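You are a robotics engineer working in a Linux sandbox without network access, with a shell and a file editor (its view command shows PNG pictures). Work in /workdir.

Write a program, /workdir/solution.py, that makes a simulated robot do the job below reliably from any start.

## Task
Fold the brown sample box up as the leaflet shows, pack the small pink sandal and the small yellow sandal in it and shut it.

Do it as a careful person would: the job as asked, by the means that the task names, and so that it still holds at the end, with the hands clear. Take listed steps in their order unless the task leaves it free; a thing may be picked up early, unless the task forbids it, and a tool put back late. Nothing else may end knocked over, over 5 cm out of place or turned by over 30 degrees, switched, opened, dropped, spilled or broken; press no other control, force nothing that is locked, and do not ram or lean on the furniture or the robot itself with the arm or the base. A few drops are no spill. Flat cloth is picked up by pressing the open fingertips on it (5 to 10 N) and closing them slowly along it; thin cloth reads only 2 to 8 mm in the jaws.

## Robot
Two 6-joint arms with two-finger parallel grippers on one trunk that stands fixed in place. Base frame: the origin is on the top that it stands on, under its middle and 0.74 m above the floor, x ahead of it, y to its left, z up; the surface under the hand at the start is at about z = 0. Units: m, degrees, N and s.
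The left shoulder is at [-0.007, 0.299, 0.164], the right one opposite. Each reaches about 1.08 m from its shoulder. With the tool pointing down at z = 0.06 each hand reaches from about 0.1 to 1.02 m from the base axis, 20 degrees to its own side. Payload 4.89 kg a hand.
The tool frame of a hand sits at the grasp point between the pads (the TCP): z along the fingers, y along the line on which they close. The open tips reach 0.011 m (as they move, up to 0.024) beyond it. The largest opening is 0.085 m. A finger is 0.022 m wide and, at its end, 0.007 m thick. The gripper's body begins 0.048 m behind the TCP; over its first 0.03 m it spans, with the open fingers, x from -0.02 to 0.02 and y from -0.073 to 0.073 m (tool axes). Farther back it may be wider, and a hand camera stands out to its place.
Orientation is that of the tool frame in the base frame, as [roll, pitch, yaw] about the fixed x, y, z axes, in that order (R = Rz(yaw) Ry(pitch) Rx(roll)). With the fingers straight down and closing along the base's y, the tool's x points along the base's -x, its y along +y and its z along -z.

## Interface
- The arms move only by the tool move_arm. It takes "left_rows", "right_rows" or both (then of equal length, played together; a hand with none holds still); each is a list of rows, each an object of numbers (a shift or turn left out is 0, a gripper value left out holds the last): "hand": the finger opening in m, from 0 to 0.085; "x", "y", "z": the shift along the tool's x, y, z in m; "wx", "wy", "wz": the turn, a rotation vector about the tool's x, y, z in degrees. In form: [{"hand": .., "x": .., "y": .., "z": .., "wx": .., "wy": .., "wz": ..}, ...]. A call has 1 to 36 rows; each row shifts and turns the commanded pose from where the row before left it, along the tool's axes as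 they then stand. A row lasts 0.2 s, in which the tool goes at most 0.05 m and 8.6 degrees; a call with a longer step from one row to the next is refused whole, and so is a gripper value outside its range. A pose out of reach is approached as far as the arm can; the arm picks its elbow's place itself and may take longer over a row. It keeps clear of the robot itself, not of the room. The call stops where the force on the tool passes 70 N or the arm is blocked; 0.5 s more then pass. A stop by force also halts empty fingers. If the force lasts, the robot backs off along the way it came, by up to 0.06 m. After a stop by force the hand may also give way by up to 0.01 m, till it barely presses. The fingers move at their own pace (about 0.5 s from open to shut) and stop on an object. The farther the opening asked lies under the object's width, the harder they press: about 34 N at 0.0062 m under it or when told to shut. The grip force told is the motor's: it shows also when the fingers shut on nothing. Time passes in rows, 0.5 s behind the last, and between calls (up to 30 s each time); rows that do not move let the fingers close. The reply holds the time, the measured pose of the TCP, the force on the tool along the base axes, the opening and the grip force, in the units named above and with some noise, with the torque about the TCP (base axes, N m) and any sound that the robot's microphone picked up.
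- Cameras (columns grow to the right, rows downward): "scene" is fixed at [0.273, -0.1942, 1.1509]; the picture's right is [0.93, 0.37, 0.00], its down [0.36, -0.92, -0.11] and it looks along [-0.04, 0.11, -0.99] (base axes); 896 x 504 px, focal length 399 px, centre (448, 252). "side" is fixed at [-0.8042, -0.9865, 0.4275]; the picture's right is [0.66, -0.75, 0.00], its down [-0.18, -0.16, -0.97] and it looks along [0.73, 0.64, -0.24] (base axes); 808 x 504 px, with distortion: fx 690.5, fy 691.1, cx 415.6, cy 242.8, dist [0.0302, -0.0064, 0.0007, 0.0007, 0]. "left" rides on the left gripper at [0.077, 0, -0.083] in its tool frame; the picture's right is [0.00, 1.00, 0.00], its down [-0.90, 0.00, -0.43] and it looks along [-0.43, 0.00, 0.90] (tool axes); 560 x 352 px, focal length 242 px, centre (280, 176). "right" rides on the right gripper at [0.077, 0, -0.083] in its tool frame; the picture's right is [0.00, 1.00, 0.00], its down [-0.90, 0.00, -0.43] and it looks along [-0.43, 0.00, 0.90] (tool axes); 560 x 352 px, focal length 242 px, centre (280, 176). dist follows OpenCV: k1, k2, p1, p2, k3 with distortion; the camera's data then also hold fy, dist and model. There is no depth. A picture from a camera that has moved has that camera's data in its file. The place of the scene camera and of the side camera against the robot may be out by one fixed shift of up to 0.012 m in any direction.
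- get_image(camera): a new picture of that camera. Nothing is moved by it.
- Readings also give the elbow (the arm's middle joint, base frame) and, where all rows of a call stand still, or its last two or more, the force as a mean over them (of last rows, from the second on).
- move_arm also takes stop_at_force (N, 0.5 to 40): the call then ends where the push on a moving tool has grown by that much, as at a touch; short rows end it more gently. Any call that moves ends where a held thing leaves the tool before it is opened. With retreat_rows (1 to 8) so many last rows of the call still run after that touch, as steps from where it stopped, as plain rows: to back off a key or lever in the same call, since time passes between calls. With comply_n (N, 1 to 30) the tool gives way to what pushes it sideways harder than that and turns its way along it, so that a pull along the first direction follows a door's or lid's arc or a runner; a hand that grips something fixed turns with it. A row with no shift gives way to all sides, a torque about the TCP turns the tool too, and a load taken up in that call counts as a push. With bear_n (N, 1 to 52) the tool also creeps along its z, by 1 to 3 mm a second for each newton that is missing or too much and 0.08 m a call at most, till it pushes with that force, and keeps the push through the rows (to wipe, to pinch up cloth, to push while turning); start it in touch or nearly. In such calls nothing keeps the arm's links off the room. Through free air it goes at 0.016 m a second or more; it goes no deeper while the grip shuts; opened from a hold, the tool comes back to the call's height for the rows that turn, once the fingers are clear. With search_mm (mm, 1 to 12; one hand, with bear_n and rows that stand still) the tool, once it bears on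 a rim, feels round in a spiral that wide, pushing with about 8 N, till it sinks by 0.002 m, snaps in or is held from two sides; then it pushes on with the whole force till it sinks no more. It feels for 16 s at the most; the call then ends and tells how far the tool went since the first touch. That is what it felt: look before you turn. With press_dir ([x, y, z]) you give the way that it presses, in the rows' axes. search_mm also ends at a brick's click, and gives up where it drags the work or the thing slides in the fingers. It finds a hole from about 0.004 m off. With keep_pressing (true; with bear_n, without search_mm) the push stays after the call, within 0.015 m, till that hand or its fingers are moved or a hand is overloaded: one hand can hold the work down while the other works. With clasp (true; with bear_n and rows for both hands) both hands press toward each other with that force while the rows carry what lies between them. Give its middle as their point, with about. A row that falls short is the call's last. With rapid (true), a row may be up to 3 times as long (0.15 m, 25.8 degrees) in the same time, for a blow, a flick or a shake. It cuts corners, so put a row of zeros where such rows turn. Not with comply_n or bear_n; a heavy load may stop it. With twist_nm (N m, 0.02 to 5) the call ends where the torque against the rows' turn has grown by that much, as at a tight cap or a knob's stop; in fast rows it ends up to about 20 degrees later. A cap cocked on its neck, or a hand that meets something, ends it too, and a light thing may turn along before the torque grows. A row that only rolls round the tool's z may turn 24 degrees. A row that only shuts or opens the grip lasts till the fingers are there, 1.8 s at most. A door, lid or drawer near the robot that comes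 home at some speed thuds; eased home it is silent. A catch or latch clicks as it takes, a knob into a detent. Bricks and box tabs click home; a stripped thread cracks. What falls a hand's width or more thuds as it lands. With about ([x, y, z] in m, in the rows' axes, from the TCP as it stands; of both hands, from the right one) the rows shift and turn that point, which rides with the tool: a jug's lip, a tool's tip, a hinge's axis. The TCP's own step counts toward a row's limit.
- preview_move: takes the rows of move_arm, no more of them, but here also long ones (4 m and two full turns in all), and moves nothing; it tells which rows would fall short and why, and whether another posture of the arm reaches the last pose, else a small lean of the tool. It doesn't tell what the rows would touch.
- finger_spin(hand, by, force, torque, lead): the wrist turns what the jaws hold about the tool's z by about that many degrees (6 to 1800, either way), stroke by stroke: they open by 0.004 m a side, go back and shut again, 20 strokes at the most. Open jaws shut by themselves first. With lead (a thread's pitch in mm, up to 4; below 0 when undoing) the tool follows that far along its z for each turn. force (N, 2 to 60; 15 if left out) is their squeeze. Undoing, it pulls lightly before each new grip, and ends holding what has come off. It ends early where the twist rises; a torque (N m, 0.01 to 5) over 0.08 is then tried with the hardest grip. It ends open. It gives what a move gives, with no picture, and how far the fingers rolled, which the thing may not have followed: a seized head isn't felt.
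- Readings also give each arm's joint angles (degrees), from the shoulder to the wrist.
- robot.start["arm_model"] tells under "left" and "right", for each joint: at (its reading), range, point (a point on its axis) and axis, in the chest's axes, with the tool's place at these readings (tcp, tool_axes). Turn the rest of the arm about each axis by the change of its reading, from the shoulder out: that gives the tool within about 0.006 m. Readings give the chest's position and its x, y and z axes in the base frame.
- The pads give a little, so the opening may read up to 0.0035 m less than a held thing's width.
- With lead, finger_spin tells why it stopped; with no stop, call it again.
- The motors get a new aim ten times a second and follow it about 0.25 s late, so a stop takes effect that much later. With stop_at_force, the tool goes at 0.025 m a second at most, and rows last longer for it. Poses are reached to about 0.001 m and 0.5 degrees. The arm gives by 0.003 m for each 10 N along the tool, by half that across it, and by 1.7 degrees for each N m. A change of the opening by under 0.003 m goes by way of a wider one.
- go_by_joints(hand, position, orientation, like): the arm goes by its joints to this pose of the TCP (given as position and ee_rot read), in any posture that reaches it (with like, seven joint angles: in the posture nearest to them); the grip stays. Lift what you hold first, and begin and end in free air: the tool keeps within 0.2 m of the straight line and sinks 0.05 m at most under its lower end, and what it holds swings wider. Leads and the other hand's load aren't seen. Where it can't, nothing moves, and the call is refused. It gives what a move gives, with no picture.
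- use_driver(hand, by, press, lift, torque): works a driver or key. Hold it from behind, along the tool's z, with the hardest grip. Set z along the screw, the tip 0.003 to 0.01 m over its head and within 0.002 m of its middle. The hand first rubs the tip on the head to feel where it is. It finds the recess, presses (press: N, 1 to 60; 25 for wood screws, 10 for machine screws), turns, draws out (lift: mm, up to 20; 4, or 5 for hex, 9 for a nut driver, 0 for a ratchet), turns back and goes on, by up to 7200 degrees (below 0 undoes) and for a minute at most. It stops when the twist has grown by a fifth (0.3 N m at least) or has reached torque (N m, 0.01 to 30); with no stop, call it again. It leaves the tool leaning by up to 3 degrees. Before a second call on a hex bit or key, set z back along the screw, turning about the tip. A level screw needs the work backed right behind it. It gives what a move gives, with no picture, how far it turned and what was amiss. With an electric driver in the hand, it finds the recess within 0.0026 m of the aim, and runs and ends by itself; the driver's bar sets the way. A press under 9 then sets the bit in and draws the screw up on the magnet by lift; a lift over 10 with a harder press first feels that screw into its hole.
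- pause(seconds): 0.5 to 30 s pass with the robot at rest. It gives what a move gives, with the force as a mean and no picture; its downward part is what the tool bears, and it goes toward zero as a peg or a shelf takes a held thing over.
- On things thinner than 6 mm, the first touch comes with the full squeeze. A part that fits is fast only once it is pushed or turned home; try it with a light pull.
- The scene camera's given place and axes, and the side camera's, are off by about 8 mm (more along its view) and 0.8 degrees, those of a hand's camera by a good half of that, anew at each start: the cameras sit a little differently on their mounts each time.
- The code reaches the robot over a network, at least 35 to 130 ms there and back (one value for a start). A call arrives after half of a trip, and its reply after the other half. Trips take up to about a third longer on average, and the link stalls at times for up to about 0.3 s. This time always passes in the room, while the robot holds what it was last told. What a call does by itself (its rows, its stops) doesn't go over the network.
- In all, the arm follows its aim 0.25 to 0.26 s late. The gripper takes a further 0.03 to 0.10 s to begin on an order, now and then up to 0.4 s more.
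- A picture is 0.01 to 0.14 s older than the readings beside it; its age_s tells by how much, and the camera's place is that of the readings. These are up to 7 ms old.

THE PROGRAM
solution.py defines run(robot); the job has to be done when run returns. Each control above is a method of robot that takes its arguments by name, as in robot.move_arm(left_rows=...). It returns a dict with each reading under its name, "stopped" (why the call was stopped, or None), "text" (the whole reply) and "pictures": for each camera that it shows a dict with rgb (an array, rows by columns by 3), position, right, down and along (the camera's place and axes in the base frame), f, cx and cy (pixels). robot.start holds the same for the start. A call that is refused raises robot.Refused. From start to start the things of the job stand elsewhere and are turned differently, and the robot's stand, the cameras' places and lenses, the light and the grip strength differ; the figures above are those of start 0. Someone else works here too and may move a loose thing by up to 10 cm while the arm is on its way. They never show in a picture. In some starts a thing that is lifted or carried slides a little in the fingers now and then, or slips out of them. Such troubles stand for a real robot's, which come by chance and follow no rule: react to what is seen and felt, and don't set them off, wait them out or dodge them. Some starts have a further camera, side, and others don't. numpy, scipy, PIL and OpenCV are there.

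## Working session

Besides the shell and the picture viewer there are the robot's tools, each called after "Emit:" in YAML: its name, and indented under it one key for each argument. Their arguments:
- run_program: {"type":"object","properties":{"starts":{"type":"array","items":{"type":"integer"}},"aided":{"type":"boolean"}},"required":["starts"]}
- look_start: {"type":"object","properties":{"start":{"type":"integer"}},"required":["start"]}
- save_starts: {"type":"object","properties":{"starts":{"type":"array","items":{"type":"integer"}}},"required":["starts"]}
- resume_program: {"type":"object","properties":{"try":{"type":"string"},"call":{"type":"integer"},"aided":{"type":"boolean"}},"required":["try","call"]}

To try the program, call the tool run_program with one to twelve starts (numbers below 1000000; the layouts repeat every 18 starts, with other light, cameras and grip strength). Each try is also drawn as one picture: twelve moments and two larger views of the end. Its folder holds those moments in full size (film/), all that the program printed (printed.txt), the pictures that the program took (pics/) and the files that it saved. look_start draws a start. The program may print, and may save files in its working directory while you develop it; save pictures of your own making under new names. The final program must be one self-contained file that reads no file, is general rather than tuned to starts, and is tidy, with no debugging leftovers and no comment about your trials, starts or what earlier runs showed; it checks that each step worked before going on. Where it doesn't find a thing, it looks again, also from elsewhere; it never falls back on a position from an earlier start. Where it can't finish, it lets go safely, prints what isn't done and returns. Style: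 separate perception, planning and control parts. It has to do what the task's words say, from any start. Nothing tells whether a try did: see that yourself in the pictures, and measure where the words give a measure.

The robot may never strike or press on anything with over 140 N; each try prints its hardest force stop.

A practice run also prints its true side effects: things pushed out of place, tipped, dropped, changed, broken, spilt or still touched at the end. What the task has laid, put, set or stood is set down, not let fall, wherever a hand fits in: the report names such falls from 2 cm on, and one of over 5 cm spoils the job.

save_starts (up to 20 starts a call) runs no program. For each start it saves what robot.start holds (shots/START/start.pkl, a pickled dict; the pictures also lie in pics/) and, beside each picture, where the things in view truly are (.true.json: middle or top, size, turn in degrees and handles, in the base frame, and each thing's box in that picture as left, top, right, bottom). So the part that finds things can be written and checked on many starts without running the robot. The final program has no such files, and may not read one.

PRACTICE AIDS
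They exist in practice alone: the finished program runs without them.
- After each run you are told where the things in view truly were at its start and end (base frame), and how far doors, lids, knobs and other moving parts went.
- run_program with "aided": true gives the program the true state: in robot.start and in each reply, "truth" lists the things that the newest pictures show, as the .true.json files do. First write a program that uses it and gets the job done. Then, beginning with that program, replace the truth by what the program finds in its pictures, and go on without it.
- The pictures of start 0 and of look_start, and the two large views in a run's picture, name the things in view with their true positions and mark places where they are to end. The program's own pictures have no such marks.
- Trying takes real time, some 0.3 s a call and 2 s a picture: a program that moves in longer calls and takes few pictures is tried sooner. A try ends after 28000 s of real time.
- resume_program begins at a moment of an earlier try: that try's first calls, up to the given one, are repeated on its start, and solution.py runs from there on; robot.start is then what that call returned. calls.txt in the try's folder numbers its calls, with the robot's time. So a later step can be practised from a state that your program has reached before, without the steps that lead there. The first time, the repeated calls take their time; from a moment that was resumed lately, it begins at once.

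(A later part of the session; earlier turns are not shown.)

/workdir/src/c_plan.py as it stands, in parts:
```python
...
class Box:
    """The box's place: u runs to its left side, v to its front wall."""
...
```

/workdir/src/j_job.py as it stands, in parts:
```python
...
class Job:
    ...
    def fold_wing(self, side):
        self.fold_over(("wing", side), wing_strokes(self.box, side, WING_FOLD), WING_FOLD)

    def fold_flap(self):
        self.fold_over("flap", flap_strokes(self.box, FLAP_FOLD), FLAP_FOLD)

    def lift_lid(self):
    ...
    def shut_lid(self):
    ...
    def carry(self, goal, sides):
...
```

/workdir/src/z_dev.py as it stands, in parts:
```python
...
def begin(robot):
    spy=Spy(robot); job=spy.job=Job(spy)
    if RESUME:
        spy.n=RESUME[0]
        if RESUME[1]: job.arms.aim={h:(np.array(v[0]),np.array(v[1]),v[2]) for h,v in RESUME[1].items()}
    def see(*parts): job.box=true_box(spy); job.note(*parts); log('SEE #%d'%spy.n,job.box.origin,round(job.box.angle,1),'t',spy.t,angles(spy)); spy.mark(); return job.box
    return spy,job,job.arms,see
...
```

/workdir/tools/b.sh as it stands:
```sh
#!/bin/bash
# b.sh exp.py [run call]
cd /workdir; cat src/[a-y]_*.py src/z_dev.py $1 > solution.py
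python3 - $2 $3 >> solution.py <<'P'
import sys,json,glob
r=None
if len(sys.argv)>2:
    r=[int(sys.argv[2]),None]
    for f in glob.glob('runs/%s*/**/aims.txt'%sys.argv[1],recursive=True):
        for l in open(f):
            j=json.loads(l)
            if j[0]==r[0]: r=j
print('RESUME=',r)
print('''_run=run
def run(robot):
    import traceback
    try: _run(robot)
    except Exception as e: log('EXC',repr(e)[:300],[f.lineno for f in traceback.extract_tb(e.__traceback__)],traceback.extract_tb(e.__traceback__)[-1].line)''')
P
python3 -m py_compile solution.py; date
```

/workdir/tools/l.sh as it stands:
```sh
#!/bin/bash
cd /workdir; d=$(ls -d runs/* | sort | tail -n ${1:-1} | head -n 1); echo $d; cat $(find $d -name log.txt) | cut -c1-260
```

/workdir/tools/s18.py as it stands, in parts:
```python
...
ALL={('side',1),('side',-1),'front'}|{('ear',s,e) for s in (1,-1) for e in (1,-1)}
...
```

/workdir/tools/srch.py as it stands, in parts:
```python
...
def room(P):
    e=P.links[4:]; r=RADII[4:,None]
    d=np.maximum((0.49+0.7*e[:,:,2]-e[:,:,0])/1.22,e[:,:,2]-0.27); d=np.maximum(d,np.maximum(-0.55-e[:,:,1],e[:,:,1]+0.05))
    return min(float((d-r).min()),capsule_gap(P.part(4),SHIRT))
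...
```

```bash
cd /workdir; cat src/a_base.py src/c_plan.py src/d_ctrl.py src/f_pack.py
```

```text
import math
import re

import cv2
import numpy as np
from scipy import ndimage, optimize
from scipy.spatial.transform import Rotation

# ----------------------------------------------------------------------------------------------
# Geometry
# ----------------------------------------------------------------------------------------------

UP = np.array([0.0, 0.0, 1.0])
HANDS = ("left", "right")
OTHER = {"left": "right", "right": "left"}


def vec(*parts):
    return np.array(parts, float)


def unit(v):
    v = np.asarray(v, float)
    return v / math.sqrt(v @ v)


def cross(a, b):
    return vec(a[1] * b[2] - a[2] * b[1], a[2] * b[0] - a[0] * b[2], a[0] * b[1] - a[1] * b[0])


def sind(angle):
    return math.sin(math.radians(angle))


def cosd(angle):
    return math.cos(math.radians(angle))


def wrap(angle):
    return (angle + 180.0) % 360.0 - 180.0


def heading(angle):
    return vec(cosd(angle), sind(angle), 0.0)


def azimuth(v):
    return math.degrees(math.atan2(v[1], v[0]))


def turn(axis, angle):
    x, y, z = unit(axis)
    k = np.array([[0, -z, y], [z, 0, -x], [-y, x, 0]])
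    return np.eye(3) + sind(angle) * k + (1 - cosd(angle)) * (k @ k)


def frame(z, x):
    """Tool axes with the fingers along z and the camera side as near to x as can be."""
    z = unit(z)
    x = unit(x - z * (x @ z))
    return np.column_stack([x, cross(z, x), z])


def pointing_down(yaw, lean=0.0, toward=0.0):
    """Fingers down, camera side at azimuth yaw, the wrist leaning toward another azimuth."""
    return turn(heading(toward + 90), lean) @ frame(-UP, heading(yaw))


def steps(first, last, size):
    return np.linspace(first, last, max(1, math.ceil(abs(last - first) / size - 1e-9)) + 1)[1:]


# ----------------------------------------------------------------------------------------------
# Planning: the room, the box and free paths
# ----------------------------------------------------------------------------------------------

CARD = 0.003
HALF_U, HALF_V, WALL, RIM = 0.1015, 0.0865, 0.058, 0.061
EAR_V, EAR = 0.083, 0.06
INNER_V, INNER = 0.151, 0.056
LID_V, LID, FLAP_V, FLAP = -0.145, 0.1625, -0.3075, 0.05
WING_U, WING = 0.097, 0.0495


class Failed(Exception):
    """A step that can't be done or didn't work."""


class Box:
    """The box's place: u runs to its left side, v to its front wall."""

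    def __init__(self, x, y, angle):
        self.origin, self.angle = vec(x, y, 0.0), wrap(angle)
        self.u, self.v = heading(angle), heading(angle + 90)

    def at(self, u, v, z=0.0):
        return self.origin + u * self.u + v * self.v + z * UP

    def local(self, point):
        return (np.asarray(point) - self.origin) @ np.column_stack([self.u, self.v, UP])


def standing_parts(box, folded):
    """The box's raised panels as capsules."""
    lines = []
    for side in (1, -1):
        if ("side", side) in folded:
            lines.append((side * HALF_U, -EAR_V, side * HALF_U, EAR_V))
            for end in (1, -1):
                angle = 82 if ("ear", side, end) in folded else -41
                lines.append((side * HALF_U, end * EAR_V,
                              side * (HALF_U - EAR * sind(angle)), end * (EAR_V + EAR * cosd(angle))))
    if "front" in folded:
        lines.append((-HALF_U, EAR_V, HALF_U, EAR_V))
    tall = len(lines)
    lines += [(side * WING_U, LID_V - 0.03, side * WING_U, FLAP_V + 0.015) for side in (1, -1) if ("wing", side) in folded]
    if "flap" in folded:
        lines.append((-0.085, FLAP_V, 0.085, FLAP_V))
    ends = np.array([(box.at(*line[:2], z), box.at(*line[2:], z)) for i, line in enumerate(lines)
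                     for z in (0.02, 0.04, 0.056 if i < tall else 0.048)])
    return (ends, np.full(len(ends), CARD / 2)) if lines else None


class Room:
    """What stands round the work place, as capsules and the leaflet's slope."""

    def __init__(self):
        self.heaps = (np.array([[(0.43, -0.02, 0.01), (0.43, 0.03, 0.01)], [(0.13, -0.72, -0.04), (0.13, -0.72, -0.04)],
                                [(0.34, -0.62, -0.03), (0.6, -0.62, -0.03)]]), vec(0.115, 0.15, 0.11))
        self.leaflet_x = 0.49
        self.walls = None

    def margin(self, postures, walls=False):
        ends, radii = postures.part(FOREARM_LINK)
        x, y, z = np.moveaxis(ends, -1, 0)
        leaflet = np.max([(self.leaflet_x + 0.7 * z - x) / 1.22, z - 0.27, -0.55 - y, y + 0.05], axis=0)
        margins = [postures.own_margin(), (leaflet.min(-1) - radii).min(-1), capsule_gap((ends, radii), self.heaps)]
        if walls and self.walls:
            margins.append(capsule_gap((ends, radii), self.walls))
        return np.min(margins, 0)

    def path_margins(self, postures, walls=False):
        """The least margin along each path; a jump of the wrist counts as a failure."""
        jumps = (np.abs(np.diff(postures.q, axis=-2)) > 120).any((-1, -2))
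        return np.where(jumps, -1.0, self.margin(postures, walls).min(-1))


def free_path(start, goal, margin):
    """Joint angles from start to goal along which margin(q) doesn't get worse than at the ends."""
    least = min(0.0, *margin(np.array([start, goal]))) - 0.002

    def reach(a, b):
        shares = steps(0, 1, 2.5 / max(2.5, np.abs(b - a).max()))
        blocked = margin(a + (b - a) * shares[:, None]) < least
        return np.argmax(blocked) / len(shares) if blocked.any() else 1.0

    if reach(start, goal) == 1.0:
        return [start, goal]
    rng = np.random.default_rng(1)
    low = np.maximum(np.minimum(start, goal) - vec(35, 35, 45, 45, 30, 40), JOINT_RANGE[:, 0])
    high = np.minimum(np.maximum(start, goal) + vec(35, 35, 45, 45, 30, 40), JOINT_RANGE[:, 1])
    low[4], high[4] = max(low[4], 20), min(high[4], 160)
    weight = vec(1, 1, 1, 0.5, 0.5, 0.2)
    trees = [([start], [-1]), ([goal], [-1])]

    def grow(tree, target):
        near = int(np.argmin(np.abs((np.array(tree[0]) - target) * weight).sum(1)))
        share = reach(tree[0][near], target)
        if share > 0:
            tree[0].append(tree[0][near] + (target - tree[0][near]) * (share if share == 1.0 else 0.8 * share))
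            tree[1].append(near)
        return share

    def branch(tree):
        nodes, i = [], len(tree[0]) - 1
        while i >= 0:
            nodes.append(tree[0][i])
            i = tree[1][i]
        return nodes

    for count in range(400):
        first, second = trees[count % 2], trees[1 - count % 2]
        if grow(first, rng.uniform(low, high)) > 0 and grow(second, first[0][-1]) == 1.0:
            path = branch(trees[0])[::-1] + branch(trees[1])[1:]
            for _ in range(40):
                if len(path) < 3:
                    break
                i = int(rng.integers(len(path) - 2))
                j = int(rng.integers(i + 1, len(path) - 1))
                a = path[i] + (path[i + 1] - path[i]) * rng.uniform() ** 2
                b = path[j + 1] + (path[j] - path[j + 1]) * rng.uniform() ** 2
                if reach(path[i], path[j + 1]) == 1.0:
                    path = path[:i + 1] + path[j + 1:]
                elif reach(a, b) == 1.0:
                    path = path[:i + 1] + [a, b] + path[j + 1:]
            return path
    return None


def tip_pose(tip, axes, opening=0.0):
    """The tool pose that has the middle between the fingertips at tip."""
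    return tip - tip_reach(opening) * axes[:, 2], axes, opening


def opened(pose, opening):
    return pose[0], pose[1], opening


def backed(pose, distance):
    return pose[0] - distance * pose[1][:, 2], pose[1], pose[2]


def raised(pose, height):
    return pose[0] + height * UP, pose[1], pose[2]


LEANING = [(lean, pointing_down(yaw, lean, toward)) for lean in (0, 17, 34)
           for toward in (range(0, 360, 45) if lean else (0,)) for yaw in range(0, 360, 45)]
ENOUGH = 0.016


def scores(room, postures, costs, walls=False):
    return np.minimum(room.path_margins(postures, walls), 0.03) - costs


def pressing_poses(room, hand, spots):
    """The ways to press the fingertips on one of the spots (cost, place, opening): poses, postures and scores."""
    costs, poses = zip(*[(cost + lean * 1e-4,
                          tip_pose(spot + (0.011 * abs(axes[2, 0]) + 0.007 * abs(axes[2, 1])) * UP, axes, opening))
                         for cost, spot, opening in spots for lean, axes in LEANING])
    postures = Postures.along(hand, *[(pose, backed(pose, 0.07)) for pose in poses])
    own = scores(room, postures, vec(*costs), True)
    kept = np.flatnonzero(own > -0.005)
    return [poses[i] for i in kept], postures[kept, 0], own[kept]


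def plan_pair(room, options):
    """The best of the options (cost, path, spots, detail): one hand pins a spot, the other follows the path."""
    options, best, presses = list(options), (-0.005, None), {}
    costs = vec(*[option[0] for option in options])
    postures = {hand: Postures.along(hand, *[option[1] for option in options]) for hand in HANDS}
    ranked = sorted(((own, hand, i) for hand in HANDS for i, own in enumerate(scores(room, postures[hand], costs))),
                    reverse=True)
    for own, hand, i in ranked:
        if own <= best[0] or best[0] >= ENOUGH:
            break
        _, _, spots, detail = options[i]
        if (hand, id(spots)) not in presses:
            presses[hand, id(spots)] = pressing_poses(room, OTHER[hand], spots)
        poses, holder, margins = presses[hand, id(spots)]
        if poses:
            margins = np.minimum(margins, holder.margin_to(postures[hand][i]))
            if margins.max() > best[0]:
                best = (min(own, margins.max()), (hand, poses[np.argmax(margins)], detail))
    return best


def plan_alone(room, options, other, hands=HANDS):
    """The best of the options (cost, path) for one hand; other tells where the second hand stands."""
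    options, best = list(options), (-0.005, None)
    for hand in hands:
        postures = Postures.along(hand, *[path for _, path in options])
        margins = np.minimum(scores(room, postures, vec(*[cost for cost, _ in options])),
                             postures.margin_to(Postures.along(OTHER[hand], [other[OTHER[hand]]])).min(-1))
        if margins.max() > best[0]:
            best = (margins.max(), (hand, options[np.argmax(margins)][1]))
    return best

# ----------------------------------------------------------------------------------------------
# Control: the arms
# ----------------------------------------------------------------------------------------------

REST = {"left": (vec(0.3, 0.3, 0.3), pointing_down(180), 0.0),
        "right": (vec(-0.235, -0.625, 0.35), pointing_down(35), 0.0)}


class Arms:
    """Moves the hands along tool poses (position, axes, opening) and keeps track of their aims."""

    def __init__(self, robot, room):
        self.robot, self.room, self.reading = robot, room, robot.start
        self.aim = {hand: (*self.pose(hand), min(0.085, max(0.0, self.width(hand)))) for hand in HANDS}
        self.ceiling = 0.075

    def pose(self, hand):
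        return (vec(*self.reading[hand + "_position"]),
                Rotation.from_euler("xyz", self.reading[hand + "_ee_rot"], degrees=True).as_matrix())

    def force(self, hand):
        return vec(*self.reading[hand + "_contact_force"])

    def width(self, hand):
        return self.reading[hand + "_gripper_width"]

    def astray(self, hand, way):
        slack = 0.006 + 0.0005 * np.linalg.norm(self.force(hand)) + 0.02 * way
        return np.linalg.norm(self.pose(hand)[0] - self.aim[hand][0]) > slack

    def posture(self, hand):
        return Postures.along(hand, [self.aim[hand]])

    @staticmethod
    def between(start, path, step, swing):
        """The path cut into rows."""
        rows = []
        for pose in path:
            twist = Rotation.from_matrix(start[1].T @ pose[1]).as_rotvec()
            count = max(1, math.ceil(np.linalg.norm(pose[0] - start[0]) / step - 1e-9),
                        math.ceil(math.degrees(np.linalg.norm(twist)) / swing - 1e-9))
            rows += [(start[0] + (pose[0] - start[0]) * i / count,
                      start[1] @ Rotation.from_rotvec(twist * i / count).as_matrix(), pose[2])
                     for i in range(1, count + 1)]
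            start = pose
        return rows

    def send(self, hand, poses, **options):
        rows, (position, axes, opening) = [], self.aim[hand]
        for pose in poses:
            change = (*(axes.T @ (pose[0] - position)), *Rotation.from_matrix(axes.T @ pose[1]).as_rotvec(degrees=True))
            rows.append(dict(zip(("x", "y", "z", "wx", "wy", "wz"), map(float, change))))
            if abs(pose[2] - opening) > 1e-6:
                rows[-1]["hand"] = float(pose[2])
            position, axes, opening = pose
        self.reading = self.robot.move_arm(**{hand + "_rows": rows}, **options)
        way = np.linalg.norm(poses[-1][0] - self.aim[hand][0])
        self.aim[hand] = poses[-1]
        stopped = self.reading["stopped"]
        done = len(poses)
        if stopped:
            row = re.search(r"row (\d+)", stopped)
            done = min(done, int(row.group(1))) if row else done
        if stopped or self.astray(hand, way):
            self.aim[hand] = (*self.pose(hand), poses[done - 1][2])
            stopped = stopped or "fell short"
        return stopped, done

    def move(self, hand, *path, step=0.04, swing=7.5, settle=0, **options):
        """Follows the path; returns why it ended early, or None. A card's edge that leaves the pads is no stop."""
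        rows = self.between(self.aim[hand], path, step, swing)
        rows += [rows[-1]] * settle
        for _ in range(len(rows) // 36 + 12):
            stopped, done = self.send(hand, rows[:36], **options)
            if stopped and "held thing" not in stopped:
                return stopped
            rows = self.between(self.aim[hand], rows[done - 1:], step, swing) if stopped else rows[done:]
            if not rows:
                return None
        return "stopped again and again"

    def must(self, hand, *path, **options):
        stopped = self.move(hand, *path, **options)
        if stopped:
            raise Failed(f"the {hand} hand was stopped ({stopped})")

    def push(self, hand, direction, force, shifts):
        """Pushes that way with a steady force while the hand makes the shifts; returns why it was stopped, or None."""
        position, axes, opening = self.aim[hand]
        self.send(hand, [(position + shift, axes, opening) for shift in shifts],
                  bear_n=force, press_dir=[float(part) for part in direction @ axes])
        self.aim[hand] = (*self.pose(hand), opening)
        return self.reading["stopped"]

    def settle(self, hand, pose):
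        """Goes to a pose in free air and takes the place it reads there as its aim."""
        self.must(hand, pose, settle=2)
        self.aim[hand] = (*self.pose(hand), pose[2])

    def grip(self, hand, opening, settle=2):
        self.move(hand, (*self.aim[hand][:2], opening), settle=settle)
        return self.width(hand)

    def plan_travel(self, hand, pose, other):
        opening = max(pose[2], self.aim[hand][2])
        ends = Postures.along(hand, [(*end[:2], opening) for end in (self.aim[hand], pose)])
        lowest = min(self.ceiling, ends.lowest(HAND_LINK).min())

        def margin(q):
            postures = Postures(hand, q, opening)
            return np.min([self.room.margin(postures, True), postures.margin_to(other),
                           postures.lowest(HAND_LINK) - lowest], 0)

        if not ends.reached.all() or ends.margin_to(other)[0, 1] < -0.006:
            return None
        corners = free_path(*ends.q[0], margin)
        if corners is None:
            return None
        path, last = [], self.aim[hand]
        joints = np.array([a + (b - a) * share for a, b in zip(corners, corners[1:])
                           for share in steps(0, 1, 1 / max(1.0, np.abs(b - a).max()))])
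        dense = [(position, axes, pose[2]) for position, axes in zip(*forward_kinematics(hand, joints)[:2])]
        for here, ahead in zip(dense, dense[1:]):
            if (np.linalg.norm(ahead[0] - last[0]) > 0.047
                    or np.trace(last[1].T @ ahead[1]) < 1 + 2 * cosd(8.2)):
                path.append(here)
                last = here
        return path + [pose]

    def travel(self, hand, pose):
        """Goes through free air to the pose."""
        for _ in range(3):
            path = self.plan_travel(hand, pose, self.posture(OTHER[hand]))
            if path is None:
                raise Failed(f"no free path for the {hand} hand")
            stopped = self.move(hand, *path, step=0.048, swing=8.3)
            self.aim[hand] = (*self.pose(hand), pose[2])
            if not stopped:
                return
            log("travel stopped", stopped, self.pose(hand)[0], pose[0])
        raise Failed(f"the {hand} hand was stopped ({stopped})")

    def rest(self, hand):
        if np.linalg.norm(self.aim[hand][0] - REST[hand][0]) > 0.03:
            self.travel(hand, REST[hand])



# ----------------------------------------------------------------------------------------------
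# Planning: the sandals
# ----------------------------------------------------------------------------------------------

SANDAL_LENGTH, SANDAL_WIDTH = 0.136, 0.053


class Sandal:
    """A sandal's middle and the way that its toe points."""

    def __init__(self, x, y, angle):
        self.middle, self.angle = vec(x, y, 0.0), wrap(angle)

    def spine(self):
        reach = (SANDAL_LENGTH - SANDAL_WIDTH) / 2
        return self.middle + np.linspace(-reach, reach, 7)[:, None] * heading(self.angle)

    def grasp(self, flip, lean, opening, height=0.0):
        """The jaws across the waist, their tips just over the ground."""
        axes = turn(heading(self.angle + 90), lean) @ pointing_down(self.angle + flip)
        tip = self.middle + (height + 0.002 + 0.011 * abs(sind(lean))) * UP
        return tip - tip_reach(0.04) * axes[:, 2], axes, opening


def sandal_moves(sandal, goals, height=0.0):
    for cost, goal in goals:
        for flip in (0, 180):
            for lean in (0, 20, -20):
                pick, place = sandal.grasp(flip, lean, 0.07), goal.grasp(flip, lean, 0.06, height)
                yield cost + abs(lean) * 2e-4, [raised(pick, 0.12), pick, raised(place, 0.12), place]
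```

```bash
cd /workdir; cat src/b_kin.py; cat tools/s19.py tools/env.py; cat exp/x11.py
```

```text
# ----------------------------------------------------------------------------------------------
# Planning: arm kinematics and clearances
# ----------------------------------------------------------------------------------------------

MIRROR = {"right": vec(1, 1, 1), "left": vec(1, -1, 1)}
SHOULDER = vec(0.06, -0.42, 0.164)
JOINT_RANGE = np.array([[-170, 170], [-95, 112], [2, 164], [-66, 273], [-170, 170], [-175, 175]], float)
UPPER_ARM, FOREARM, WRIST_OFFSET, WRIST_LINK, TOOL_LENGTH = 0.425, 0.392, 0.134, 0.1, 0.242
RADII = vec(0.082, 0.06, 0.05, 0.055, 0.038, 0.04, 0.04, 0.04,
            0.042, 0.024, *[0.011, 0.011, 0.018, 0.018, 0.014, 0.014], *[0.006] * 4)
FOREARM_LINK, HAND_LINK, PAD_LINK = 4, 8, 16
POLE = (np.array([[(0, 0, 0), (0, 0, 0.04)], [(0.03, 0, 0.085), (-0.1, 0, 0.085)], [(-0.01, 0, 0.09), (-0.16, 0, 1.0)]]),
        vec(0.05, 0.035, 0.02))


def tip_reach(opening):
    """How far the fingertips stand out beyond the grasp point."""
    return np.sqrt(0.0575 ** 2 - (opening / 2 - 0.0057) ** 2) - 0.033


def dots(a, b):
    return (a * b).sum(-1)


def level(angles):
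    return np.stack([np.cos(angles), np.sin(angles), 0 * angles], -1)


def inverse_kinematics(hand, positions, axes):
    """The joint angles for each of the tool poses; not a number where a pose is out of reach."""
    m = MIRROR[hand]
    z, x = axes[..., 2] * m, axes[..., 0] * m
    wrist = positions * m - TOOL_LENGTH * z - SHOULDER
    with np.errstate(invalid="ignore"):
        pan = np.arctan2(wrist[..., 1], wrist[..., 0]) - np.arcsin(WRIST_OFFSET / np.hypot(wrist[..., 0], wrist[..., 1]))
        ahead, aside = level(pan), level(pan + np.pi / 2)
        link = np.cross(z, aside)
        size = np.sqrt(dots(link, link))
        link /= np.where(size < 0.2, np.nan, size)[..., None]
        root = wrist - WRIST_LINK * link
        r, h = dots(root, ahead), root[..., 2]
        elbow = np.arccos((r * r + h * h - UPPER_ARM ** 2 - FOREARM ** 2) / (2 * UPPER_ARM * FOREARM))
        lift = np.arctan2(r, h) - np.arctan2(FOREARM * np.sin(elbow), UPPER_ARM + FOREARM * np.cos(elbow))
        q = np.degrees(np.stack([pan, lift, elbow, lift + elbow - np.arctan2(-link[..., 2], dots(link, ahead)),
                                 np.arccos(dots(z, aside)), np.arctan2(dots(np.cross(x, link), z), -dots(link, x))], -1))
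        q[..., 3] = (q[..., 3] + 66) % 360 - 66
    return q


def forward_kinematics(hand, q):
    """The tool's place and axes, and the two ends of each arm link, for each set of joint angles."""
    m, q = MIRROR[hand], np.radians(q)
    ahead, aside = level(q[..., 0]), level(q[..., 0] + np.pi / 2)
    lift, elbow, bend, tilt, roll = (q[..., i, None] for i in range(1, 6))
    upper = np.sin(lift) * ahead + np.cos(lift) * UP
    fore = np.sin(lift + elbow) * ahead + np.cos(lift + elbow) * UP
    link = np.cos(lift + elbow - bend) * ahead - np.sin(lift + elbow - bend) * UP
    z = np.cos(tilt) * aside + np.sin(tilt) * np.cross(aside, link)
    x = -np.cos(roll) * link - np.sin(roll) * np.cross(z, link)
    shoulder = SHOULDER + 0 * aside
    hub = shoulder + 0.138 * aside
    joint = shoulder + 0.007 * aside + UPPER_ARM * upper
    first = joint + FOREARM * fore
    second = first + (WRIST_OFFSET - 0.007) * aside
    wrist = second + WRIST_LINK * link
    links = np.array([(shoulder - 0.16 * UP, shoulder - 0.01 * UP), (hub - 0.1 * aside, hub + 0.02 * aside),
                      (hub, hub + 0.4 * upper), (joint + 0.02 * aside, joint + 0.14 * aside),
                      (joint + 0.01 * fore, first), (first - 0.02 * aside, first + 0.12 * aside),
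                      (second - 0.01 * link, second + 0.11 * link), (wrist - 0.02 * z, wrist + 0.06 * z)])
    return ((wrist + TOOL_LENGTH * z) * m, np.stack([x * m, np.cross(z * m, x * m), z * m], -1),
            np.moveaxis(links, (0, 1), (-3, -2)) * m)


def hand_links(opening):
    """The gripper's body, camera, knuckles and pads in the tool frame."""
    t, half, o = tip_reach(opening), opening / 2, 0 * opening
    links = [((o, o, o - 0.15), (o, o, o - 0.1)), ((o + 0.08, o - 0.008, o - 0.09), (o + 0.08, o + 0.008, o - 0.09))]
    links += [((o, s * (half + 0.022), t - 0.052), (o, s * (0.052 + opening * 0.12), -0.065 - opening / 4)) for s in (1, -1)]
    links += [((o, s * (half + 0.008), t - 0.05), (o, o + s * 0.013, o - 0.077)) for s in (1, -1)]
    links += [((o, s * (half + 0.012), t - 0.045), (o, s * (half + 0.02), t - 0.052)) for s in (1, -1)]
    links += [((o + x, s * (half + 0.004), t - 0.005), (o + x, s * (half + 0.008), t - 0.04))
              for s in (1, -1) for x in (-0.006, 0.006)]
    return np.moveaxis(np.array(links), (0, 1, 2), (-3, -2, -1))


def capsule_gap(first, second):
    """The least distance between two sets of capsules, each as (pairs of ends, radii)."""
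    a, b = first[0][..., 0, :], second[0][..., 0, :]
    u, v = first[0][..., 1, :] - a, second[0][..., 1, :] - b
    bt, vt = b.swapaxes(-1, -2), v.swapaxes(-1, -2)
    uu, uv, vv = dots(u, u)[..., None] + 1e-12, u @ vt, dots(v, v)[..., None, :] + 1e-12
    uw, vw = dots(u, a)[..., None] - u @ bt, a @ vt - dots(v, b)[..., None, :]
    ww = dots(a, a)[..., None] + dots(b, b)[..., None, :] - 2 * a @ bt
    s = np.clip((uv * vw - vv * uw) / np.maximum(uu * vv - uv * uv, 1e-14), 0, 1)
    t = np.clip((uv * s + vw) / vv, 0, 1)
    s = np.clip((uv * t - uw) / uu, 0, 1)
    apart = np.sqrt(np.abs(ww + s * (s * uu + 2 * uw - 2 * t * uv) + t * (t * vv - 2 * vw)))
    return (apart - first[1][:, None] - second[1]).min((-1, -2))


class Postures:
    """One arm at an array of joint angles, as capsules."""

    def __init__(self, hand, q, openings):
        self.hand, self.reached = hand, ~np.isnan(q).any(-1)
        self.q, self.openings = np.nan_to_num(q), openings + np.zeros(q.shape[:-1])
        self.positions, self.axes, arm = forward_kinematics(hand, self.q)
        gripper = hand_links(self.openings) @ self.axes.swapaxes(-1, -2)[..., None, :, :]
        self.links = np.concatenate([arm, gripper + self.positions[..., None, None, :]], -3)

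    @classmethod
    def along(cls, hand, *paths):
        """The postures at the tool poses of paths that are all of one length."""
        positions, axes, openings = (np.array([[pose[i] for pose in path] for path in paths]) for i in range(3))
        return cls(hand, inverse_kinematics(hand, positions, axes), openings)

    def __getitem__(self, index):
        return Postures(self.hand, self.q[index], self.openings[index])

    def part(self, first=0, last=None):
        return self.links[..., first:last, :, :], RADII[first:last]

    def lowest(self, first, last=None):
        return (self.links[..., first:last, :, 2].min(-1) - RADII[first:last]).min(-1)

    def own_margin(self):
        """What is to spare toward the joint limits, the table, the pole and the arm itself."""
        joints = np.minimum(self.q - JOINT_RANGE[:, 0], JOINT_RANGE[:, 1] - self.q).min(-1)
        beyond = self.part(FOREARM_LINK + 1, PAD_LINK)
        return np.where(self.reached, np.min([
            (joints - 3) * 0.003, self.lowest(FOREARM_LINK, HAND_LINK + 2) - 0.01, capsule_gap(self.part(1), POLE),
            capsule_gap(beyond, self.part(0, 1)) - 0.025, capsule_gap(beyond, self.part(1, 3)) - 0.045,
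            capsule_gap(self.part(HAND_LINK, PAD_LINK), self.part(FOREARM_LINK, FOREARM_LINK + 1)) - 0.045], 0), -1.0)

    def margin_to(self, other):
        """What is to spare toward the other arm in all of its postures."""
        gaps = []
        for own, others, least in (((0, HAND_LINK), (0, PAD_LINK - 4), 0.042), ((HAND_LINK, PAD_LINK - 4), (0, HAND_LINK), 0.042),
                                   ((HAND_LINK, PAD_LINK - 4), (HAND_LINK, PAD_LINK - 4), 0.025)):
            ends, radii = other.part(*others)
            ends = ends.reshape(-1, 2, 3)
            gaps.append(capsule_gap(self.part(*own), (ends, np.resize(radii, len(ends)))) - least)
        return np.min(gaps, 0)
import os; os.environ['OPENBLAS_NUM_THREADS']='1'
import sys
exec(open('/workdir/tools/s18.py').read().split("def job")[0])
def job(a):
    B=Box(*a); room=Room(); o=[]
    room.walls=standing_parts(B,ALL); o+=['clr',[round(x*1000) for x in clear(B,1,1,1)],'L',f(plan_pair(room,wing_strokes(B,1,178))),'flap',f(plan_pair(room,flap_strokes(B,130)))]
    room.walls=standing_parts(B,ALL|{('wing',1),'flap'}); o+=['| clr',round(min(clear(B,0,1,0))*1000),'R',f(plan_pair(room,wing_strokes(B,-1,178)))]
    room.walls=None
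    o+=['lift',f(plan_pair(room,lid_lifts(B))),'shut',f(plan_pair(room,lid_shuts(B)))]
    return a,*o
for r in pmap(job,eval(sys.argv[1])): print(*r)
import glob,json,time
exec(''.join(open(f).read() for f in sorted(glob.glob('/workdir/src/[a-i]_*.py'))))
def start_truth(s):
    T={}
    for f in glob.glob(f'/workdir/shots/{s}/pics/*.true.json'):
        for o in json.load(open(f))['things']: T[o['name']]=o
    return T
def start_box(s):
    b=start_truth(s)['brown sample box']; return Box(*b['centre'][:2],b['yaw']+180)
def pmap(f,xs):
    from multiprocessing import Pool
    with Pool(2) as p: return p.map(f,xs,1)
def run(robot):
    spy,job,a,see=begin(robot); box=see(('side',1))
    job.fold_side(-1); see()
    job.carry(SIDE_PLACE,(1,-1)); see()
    for s,e in ((1,1),(1,-1),(-1,1)): job.fold_ear(s,e); see()
    job.carry(Box(0.16,-0.13,-4),(1,-1)); see()
    job.fold_ear(-1,-1); see()
    job.fold_front(); see()
```

```bash
cd /workdir; python3 tools/s19.py "[(0.16,-0.19,45),(0.155,-0.195,65),(0.18,-0.16,40),(0.2,-0.135,28)]"
cat > exp/x13.py <<'E'
def run(robot):
    spy,job,a,see=begin(robot); box=see(*ALL,'front')
    job.carry(Box(0.17,-0.14,30),(1,-1)); see()
    job.carry(Box(0.16,-0.19,45),(1,-1)); see()
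    job.fold_wing(1); see()
    job.fold_flap(); see()
    job.carry(Box(0.155,-0.195,65),(1,-1)); see()
    job.fold_wing(-1); see()
E
tools/b.sh exp/x13.py 051 142
```

```text
(0.16, -0.19, 45) clr [84, 100, 35, 31, 21] L  27l flap  22r | clr 28 R   -  lift  19l shut  21l
(0.155, -0.195, 65) clr [6, 75, 46, -12, 73] L  13l flap  12r | clr 22 R  17r lift  28r shut   9l
(0.18, -0.16, 40) clr [55, 91, 42, 27, 35] L  27l flap  22r | clr 42 R   -  lift  20l shut  28l
(0.2, -0.135, 28) clr [30, 66, 16, 39, 32] L  27l flap  25r | clr 16 R   -  lift  30l shut  28l
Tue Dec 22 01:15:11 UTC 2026
```

Emit:
resume_program:
  try: "051_start0"
  call: 142
  aided: true

```text
start 0: the program ran to its end; ended at 471 s after 64 calls; force stops 0; side effects: none; picture: runs/052_start0/film.png
truly, at the start (base frame, m): brown sample box middle [0.153, -0.208, 0.002], turned -178.0 degrees; small pink sandal middle [0.058, 0.243, 0.015], turned 25.0 degrees; brown sample box inside top [0.153, -0.21, 0.003], turned -178.0 degrees; small yellow sandal middle [0.193, 0.066, 0.015], turned -149.0 degrees; box leaflet middle [0.609, -0.33, 0.133], turned -93.0 degrees; grey t-shirt middle [0.43, -0.019, 0.047]; folded teal t-shirt middle [0.467, -0.724, 0.029], turned -89.0 degrees; folded teal t-shirt middle [0.484, -0.719, 0.009], turned -91.0 degrees; brown sample box left lid wing middle [0.28, -0.434, 0.002], turned to 0.0 degrees (shut 90.0, open 0.0); jewel stud middle [0.438, 0.234, 0.022], turned 0.0 degrees; brown sample box left back ear middle [0.287, -0.317, 0.002], turned to 0.0 degrees (shut 90.0, open 0.0); low glitter strap middle [0.524, 0.302, 0.025], turned 0.0 degrees; tall silver strap middle [0.47, 0.302, 0.034], turned 0.0 degrees; brown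 sample box left front ear middle [0.28, -0.092, 0.002], turned to -0.0 degrees (shut 90.0, open 0.0)
truly, at the end (base frame, m): brown sample box middle [0.153, -0.195, 0.002], turned -115.0 degrees; small pink sandal middle [0.058, 0.243, 0.015], turned 25.0 degrees; brown sample box inside top [0.154, -0.196, 0.003], turned -115.0 degrees; small yellow sandal middle [0.103, 0.168, 0.015], turned -169.0 degrees; brown sample box right lid wing middle [0.32, -0.379, 0.024], turned to 93.5 degrees (shut 90.0, open 0.0); brown sample box left back ear middle [0.263, -0.167, 0.03], turned to 80.3 degrees (shut 90.0, open 0.0); brown sample box left lid wing middle [0.401, -0.205, 0.024], turned to 92.7 degrees (shut 90.0, open 0.0); brown sample box back wall middle [0.257, -0.244, 0.002], turned to -0.0 degrees (shut 90.0, open 0.0); brown sample box lid middle [0.358, -0.29, 0.002], turned to 0.0 degrees (shut 90.0, open 0.0); brown sample box right back ear middle [0.202, -0.299, 0.031], turned to 79.3 degrees (shut 90.0, open 0.0); brown sample box lid flap middle [0.44, -0.329, 0.024], turned to 67.7 degrees (shut 90.0, open 0.0); brown sample box left side middle [0.195, -0.103, 0.031], turned to 90.2 degrees (shut 90.0, open 0.0); brown sample box right side middle [0.109, -0.287, 0.031], turned to 88.8 degrees (shut 90.0, open 0.0); grey t-shirt middle [0.43, -0.019, 0.047]; brown sample box wall top middle [0.077, -0.16, 0.06], turned to 79.3 degrees (shut 90.0, open 0.0); brown sample box inner wall middle [0.08, -0.161, 0.032], turned to 99.9 degrees (shut 90.0, open 0.0)
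truly, parts that move: brown sample box left lid wing turns from 90 (shut) to 0 (open) degrees: 0 at the start, 0 to 172 on the way, 92.7 at the end; brown sample box left back ear turns from 90 (shut) to 0 (open) degrees: 0 at the start, 0 to 80.4 on the way, 80.3 at the end; brown sample box left front ear turns from 90 (shut) to 0 (open) degrees: -0 at the start, -0 to 90.9 on the way, 89.6 at the end; brown sample box right back ear turns from 90 (shut) to 0 (open) degrees: 79.7 at the start, 79.3 to 79.7 on the way, 79.3 at the end; brown sample box right side turns from 90 (shut) to 0 (open) degrees: 86.6 at the start, 82.8 to 88.9 on the way, 88.8 at the end; brown sample box back wall turns from 90 (shut) to 0 (open) degrees: -0 at the start, -0.9 to 0.2 on the way, -0 at the end; brown sample box lid flap turns from 90 (shut) to 0 (open) degrees: -0 at the start, -0 to 131 on the way, 67.7 at the end; brown sample box right front ear turns from 90 (shut) to 0 (open) degrees: 79.9 at the start, 79.8 to 90.9 on the way, 89.6 at the end
```

```bash
cd /workdir; tools/l.sh
```

```text
runs/052_start0
SEE #142 [ 0.162 -0.135  0.   ] -3.0 t 0 fw=90 iw=99 lbe=80 lfe=90 ls=89 rbe=80 rfe=90 rs=89 wt=80
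shut #146 l aim [102.  -0.  52.] err [ 0.4 -0.1 -0. ] F [-0.1 -0.4  0.4] w 2.7 box [0. 0. 2.] 0  fw=90 iw=100 lbe=80 lfe=90 ls=90 rbe=80 rfe=90 rs=89 wt=80
there #147 l aim [102.   0.  52.] err [ 1.3 -0.1  0.1] F [-0.3 -0.2 -0.1] w 2.7 box [1. 0. 2.] 0  fw=90 iw=100 lbe=80 lfe=90 ls=90 rbe=80 rfe=90 rs=89 wt=80
free #148 l aim [118.   0. 122.] err [1.2 0.3 2.5] F [-0.7  0.3 -0.1] w 70.0 box [ 1. -1.  2.] 0  fw=90 iw=100 lbe=80 lfe=90 ls=90 rbe=80 rfe=90 rs=89 wt=80
SEE #148 [ 0.171 -0.14   0.   ] 30.0 t 349.7 fw=90 iw=100 lbe=80 lfe=90 ls=90 rbe=80 rfe=90 rs=89 wt=80
shut #151 l aim [102.  30.  52.] err [ 0.6 -1.2 -3.7] F [ 0.3  0.9 -0.7] w 2.8 box [1. 0. 2.] 0  fw=90 iw=100 lbe=80 lfe=90 ls=90 rbe=80 rfe=90 rs=89 wt=80
there #152 l aim [102.  30.  52.] err [ 0.4 -1.4 -3.7] F [ 0.3 -0.3  0. ] w 2.8 box [1. 0. 2.] 0  fw=90 iw=100 lbe=80 lfe=90 ls=91 rbe=79 rfe=90 rs=89 wt=80
free #153 l aim [118.  30. 122.] err [-0.3  0.1 -2. ] F [0.  0.  0.3] w 69.8 box [1. 0. 2.] 0  fw=90 iw=100 lbe=80 lfe=90 ls=91 rbe=79 rfe=90 rs=89 wt=80
SEE #153 [ 0.161 -0.189  0.   ] 45.0 t 357.0 fw=90 iw=100 lbe=80 lfe=90 ls=91 rbe=79 rfe=90 rs=89 wt=80
ground #159 l aim [ 157. -217.   22.] err [1.2 0.1 2.2] F [-0.1  1.6  5.4] w 0.0 box [0. 0. 2.] 0  lbe=80 lfe=90 ls=91 rbe=79 rs=89
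push #160 l aim [ 149. -217.   22.] err [ 2.8 -0.5  2.3] F [3.9 1.6 7.5] w 0.0 box [0. 0. 2.] 0  lbe=80 lfe=90 ls=91 rbe=79 rs=89
push #161 l aim [ 146. -217.   22.] err [ 3.8 -0.4  2.5] F [10.4  0.4  6.9] w 0.0 box [-1. -1.  2.] 0  lbe=80 lfe=90 ls=91 rbe=79 rs=89
prised #162 l aim [ 118. -217.   62.] err [ 3.4 -0.2  5. ] F [10.9  3.3 11.6] w 0.0 box [-1. -0.  2.] 0  lbe=80 lfe=90 llw=63 ls=91 rbe=79 rs=89
ajar #163 l aim [ 160. -217.   30.] err [-0.2  0.6 -1.5] F [-0.1 -1.1  1. ] w 0.0 box [-1. -0.  2.] 0  lbe=80 lfe=90 llw=28 ls=91 rbe=79 rs=89
85 #164 l aim [ 114. -217.   55.] err [1.9 0.5 1.4] F [ 3.  -0.5  1.5] w 0.0 box [-1. -0.  2.] 0  lbe=80 lfe=90 llw=83 ls=91 rbe=79 rs=89
deep #165 l aim [  60. -217.   26.] err [1.4 0.2 5.7] F [ 3.5  0.8 11.4] w 0.0 box [-2. -1.  2.] 0  lbe=80 lfe=90 llw=172 ls=91 rbe=79 rs=89
free #167 l aim [ 141. -218.  113.] err [0.5 3.  1.4] F [0.2 0.8 0.5] w 0.0 box [-2. -1.  2.] 0  lbe=80 llw=93 ls=91 rbe=79
SEE #167 [ 0.16  -0.191  0.   ] 45.2 t 387.4 lbe=80 llw=93 ls=91 rbe=79
ground #176 r aim [   0. -368.   19.] err [-2.2 -1.1  4.7] F [ 0.8 -2.6  6.7] w 0.0 box [ 1. -1.  2.] 0  iw=100 lbe=80 lfe=90 llw=93 ls=91 rbe=79 rs=89
push #177 r aim [   0. -360.   19.] err [-2.  -2.   4.9] F [-2.3 -5.8  2.5] w 0.0 box [ 1. -1.  2.] 0  iw=100 lbe=80 lfe=90 llw=93 ls=91 rbe=79 rs=89
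push #178 r aim [   0. -357.   19.] err [-1.8 -4.4  4.8] F [ -1.9 -14.1   1.4] w 0.0 box [ 1. -1.  2.] 0  iw=100 lbe=80 lfe=90 llw=93 ls=91 rbe=79 rs=89
prised #179 r aim [   0. -329.   60.] err [-1.7 -3.4  8. ] F [-1.7 -9.8 13.4] w 0.0 box [ 1. -1.  2.] 0  iw=100 lbe=80 lfe=90 llw=93 ls=91 lf=65 rbe=79 rs=89
ajar #180 r aim [   0. -371.   30.] err [-2.5 -0.8  0.3] F [0.1 0.2 0.6] w 0.0 box [ 1. -1.  2.] 0  iw=100 lbe=80 lfe=90 llw=93 ls=91 lf=30 rbe=79 rs=89
85 #181 r aim [   0. -324.   55.] err [-0.8 -0.8  3.2] F [-0.  -2.7 -0.3] w 0.0 box [ 1. -1.  2.] 0  iw=100 lbe=80 lfe=90 llw=93 ls=91 lf=87 rbe=79 rs=89
deep #182 r aim [   0. -290.   51.] err [-0.7 -0.9  3.3] F [ 1.  -2.5  0.8] w 0.0 box [ 1. -1.  2.] 0  iw=100 lbe=80 lfe=90 llw=93 ls=91 lf=131 rbe=79 rs=89
free #184 r aim [   0. -352.  114.] err [-0.3 -3.   3.2] F [-0.  -0.3  0.2] w 0.0 box [ 1. -1.  2.] 0  lbe=80 lfe=90 llw=93 ls=91 lf=68 rbe=79 rs=89 wt=79
SEE #184 [ 0.161 -0.191  0.   ] 45.1 t 420.9 lbe=80 lfe=90 llw=93 ls=91 lf=68 rbe=79 rs=89 wt=79
shut #188 l aim [102.   0.  52.] err [-0.   0.3 -0.4] F [ 0.6 -0.  -0.3] w 2.9 box [0. 0. 2.] 0  fw=90 iw=100 lbe=80 lfe=90 llw=93 ls=90 rbe=79 rfe=90 rs=89 wt=79
there #189 l aim [102.   0.  52.] err [-1.1  1.8 -0.2] F [1.3 1.8 7.2] w 2.9 box [-1.  2.  2.] 0  fw=90 iw=100 lbe=80 lfe=90 llw=93 ls=90 rbe=79 rfe=90 rs=89 wt=79
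free #190 l aim [118.   0. 122.] err [-0.8  0.9  0.6] F [-0.4 -0.3 -0.4] w 70.2 box [-1.  2.  2.] 0  fw=90 iw=100 lbe=80 lfe=90 llw=93 ls=90 rbe=79 rfe=90 rs=89 wt=79
SEE #190 [ 0.153 -0.195  0.   ] 65.0 t 436.9 fw=90 iw=100 lbe=80 lfe=90 llw=93 ls=90 rbe=79 rfe=90 rs=89 wt=79
ground #199 r aim [-157. -268.   22.] err [ 0.3 -0.   2.3] F [-5.3  4.2 11.7] w 0.0 box [0. 0. 2.] 0  iw=100 lbe=80 llw=93 ls=90 lf=68 rbe=79 rs=89 wt=79
push #200 r aim [-149. -268.   22.] err [-2.4 -0.5  2.1] F [-11.2   0.4  12.9] w 0.0 box [0. 0. 2.] 0  iw=100 lbe=80 llw=93 ls=90 lf=68 rbe=79 rs=89 wt=79
prised #201 r aim [-120. -268.   66.] err [-0.  -1.2  3.3] F [-10.2  -0.4  15.1] w 0.0 box [0. 0. 2.] 0  iw=100 lbe=80 llw=93 ls=90 lf=68 rbe=79 rlw=67 rs=89 wt=79
ajar #202 r aim [-160. -268.   30.] err [ 1.3  3.6 -1.3] F [ 0.2 -0.1 -0.4] w 0.0 box [0. 0. 2.] 0  iw=100 lbe=80 llw=93 ls=90 lf=68 rbe=79 rlw=31 rs=89 wt=79
85 #203 r aim [-114. -268.   55.] err [ 1.7 -0.3 -2. ] F [-3.2  2.1 -0.1] w 0.0 box [0. 0. 2.] 0  iw=100 lbe=80 llw=93 ls=90 lf=68 rbe=79 rlw=89 rs=89 wt=79
deep #204 r aim [ -60. -268.   26.] err [1.  0.  6.3] F [-2.7  2.4 22.9] w 0.0 box [-1. -0.  2.] 0  iw=100 lbe=80 llw=93 ls=90 lf=68 rbe=79 rlw=172 rs=89
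free #206 r aim [-141. -268.  113.] err [-0.1  2.  -1.4] F [-0.9  1.  -0.1] w 0.0 box [0. 0. 2.] 0  iw=100 lbe=80 llw=93 ls=90 lf=68 rbe=79 rlw=94 rs=89 wt=79
SEE #206 [ 0.153 -0.195  0.   ] 65.0 t 470.7 iw=100 lbe=80 llw=93 ls=90 lf=68 rbe=79 rlw=94 rs=89 wt=79
```

```bash
cd /workdir; cat > exp/x14.py <<'E'
def run(robot):
    spy,job,a,see=begin(robot); box=see(*ALL,'front',('wing',1),('wing',-1),'flap')
    job.carry(Box(0.185,-0.155,38),(1,-1)); see()
    job.lift_lid(); see()
    job.room.walls=None
    job.shut_lid(); see()
E
tools/b.sh exp/x14.py 052 206
```

```text
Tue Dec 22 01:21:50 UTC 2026
```

Emit:
resume_program:
  try: "052_start0"
  call: 206
  aided: true

```text
start 0: the program ran to its end; ended at 548 s after 48 calls; force stops 0; side effects: none; picture: runs/053_start0/film.png
truly, at the start (base frame, m): brown sample box middle [0.153, -0.208, 0.002], turned -178.0 degrees; small pink sandal middle [0.058, 0.243, 0.015], turned 25.0 degrees; brown sample box inside top [0.153, -0.21, 0.003], turned -178.0 degrees; small yellow sandal middle [0.193, 0.066, 0.015], turned -149.0 degrees; box leaflet middle [0.609, -0.33, 0.133], turned -93.0 degrees; grey t-shirt middle [0.43, -0.019, 0.047]; folded teal t-shirt middle [0.467, -0.724, 0.029], turned -89.0 degrees; folded teal t-shirt middle [0.484, -0.719, 0.009], turned -91.0 degrees; brown sample box left lid wing middle [0.28, -0.434, 0.002], turned to 0.0 degrees (shut 90.0, open 0.0); jewel stud middle [0.438, 0.234, 0.022], turned 0.0 degrees; brown sample box left back ear middle [0.287, -0.317, 0.002], turned to 0.0 degrees (shut 90.0, open 0.0); low glitter strap middle [0.524, 0.302, 0.025], turned 0.0 degrees; tall silver strap middle [0.47, 0.302, 0.034], turned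 0.0 degrees; brown sample box left front ear middle [0.28, -0.092, 0.002], turned to -0.0 degrees (shut 90.0, open 0.0)
truly, at the end (base frame, m): brown sample box middle [0.181, -0.147, 0.002], turned -146.0 degrees; small pink sandal middle [0.058, 0.243, 0.015], turned 25.0 degrees; brown sample box inside top [0.182, -0.148, 0.003], turned -146.0 degrees; small yellow sandal middle [0.103, 0.168, 0.015], turned -169.0 degrees; brown sample box wall top middle [0.135, -0.077, 0.06], turned to 85.3 degrees (shut 90.0, open 0.0); brown sample box inner wall middle [0.137, -0.08, 0.032], turned to 94.0 degrees (shut 90.0, open 0.0); brown sample box right front ear middle [0.074, -0.118, 0.031], turned to 89.6 degrees (shut 90.0, open 0.0); brown sample box front wall middle [0.133, -0.075, 0.031], turned to 89.5 degrees (shut 90.0, open 0.0); brown sample box left side middle [0.266, -0.09, 0.031], turned to 89.0 degrees (shut 90.0, open 0.0); brown sample box right side middle [0.096, -0.203, 0.031], turned to 89.0 degrees (shut 90.0, open 0.0); brown sample box left back ear middle [0.291, -0.18, 0.031], turned to 80.6 degrees (shut 90.0, open 0.0); brown sample box right back ear middle [0.169, -0.261, 0.031], turned to 79.7 degrees (shut 90.0, open 0.0); brown sample box back wall middle [0.245, -0.243, 0.005], turned to 6.6 degrees (shut 90.0, open 0.0); brown sample box left lid wing middle [0.37, -0.258, 0.078], turned to 92.3 degrees (shut 90.0, open 0.0); brown sample box lid middle [0.297, -0.321, 0.058], turned to 31.3 degrees (shut 90.0, open 0.0); brown sample box right lid wing middle [0.211, -0.364, 0.078], turned to 93.3 degrees (shut 90.0, open 0.0)
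truly, parts that move: brown sample box left lid wing turns from 90 (shut) to 0 (open) degrees: 0 at the start, 0 to 172 on the way, 92.3 at the end; brown sample box left back ear turns from 90 (shut) to 0 (open) degrees: 0 at the start, 0 to 86 on the way, 80.6 at the end; brown sample box left front ear turns from 90 (shut) to 0 (open) degrees: -0 at the start, -0 to -0 on the way, -0 at the end; brown sample box wall top turns from 90 (shut) to 0 (open) degrees: 79.8 at the start, 76.7 to 85.4 on the way, 85.3 at the end; brown sample box inner wall turns from 90 (shut) to 0 (open) degrees: 99.4 at the start, 93.9 to 102.4 on the way, 94 at the end; brown sample box front wall turns from 90 (shut) to 0 (open) degrees: 89.6 at the start, 89.5 to 90 on the way, 89.5 at the end; brown sample box right front ear turns from 90 (shut) to 0 (open) degrees: 89.6 at the start, 89.6 to 90.4 on the way, 89.6 at the end; brown sample box left side turns from 90 (shut) to 0 (open) degrees: 88.9 at the start, 88.5 to 91.3 on the way, 89 at the end
```

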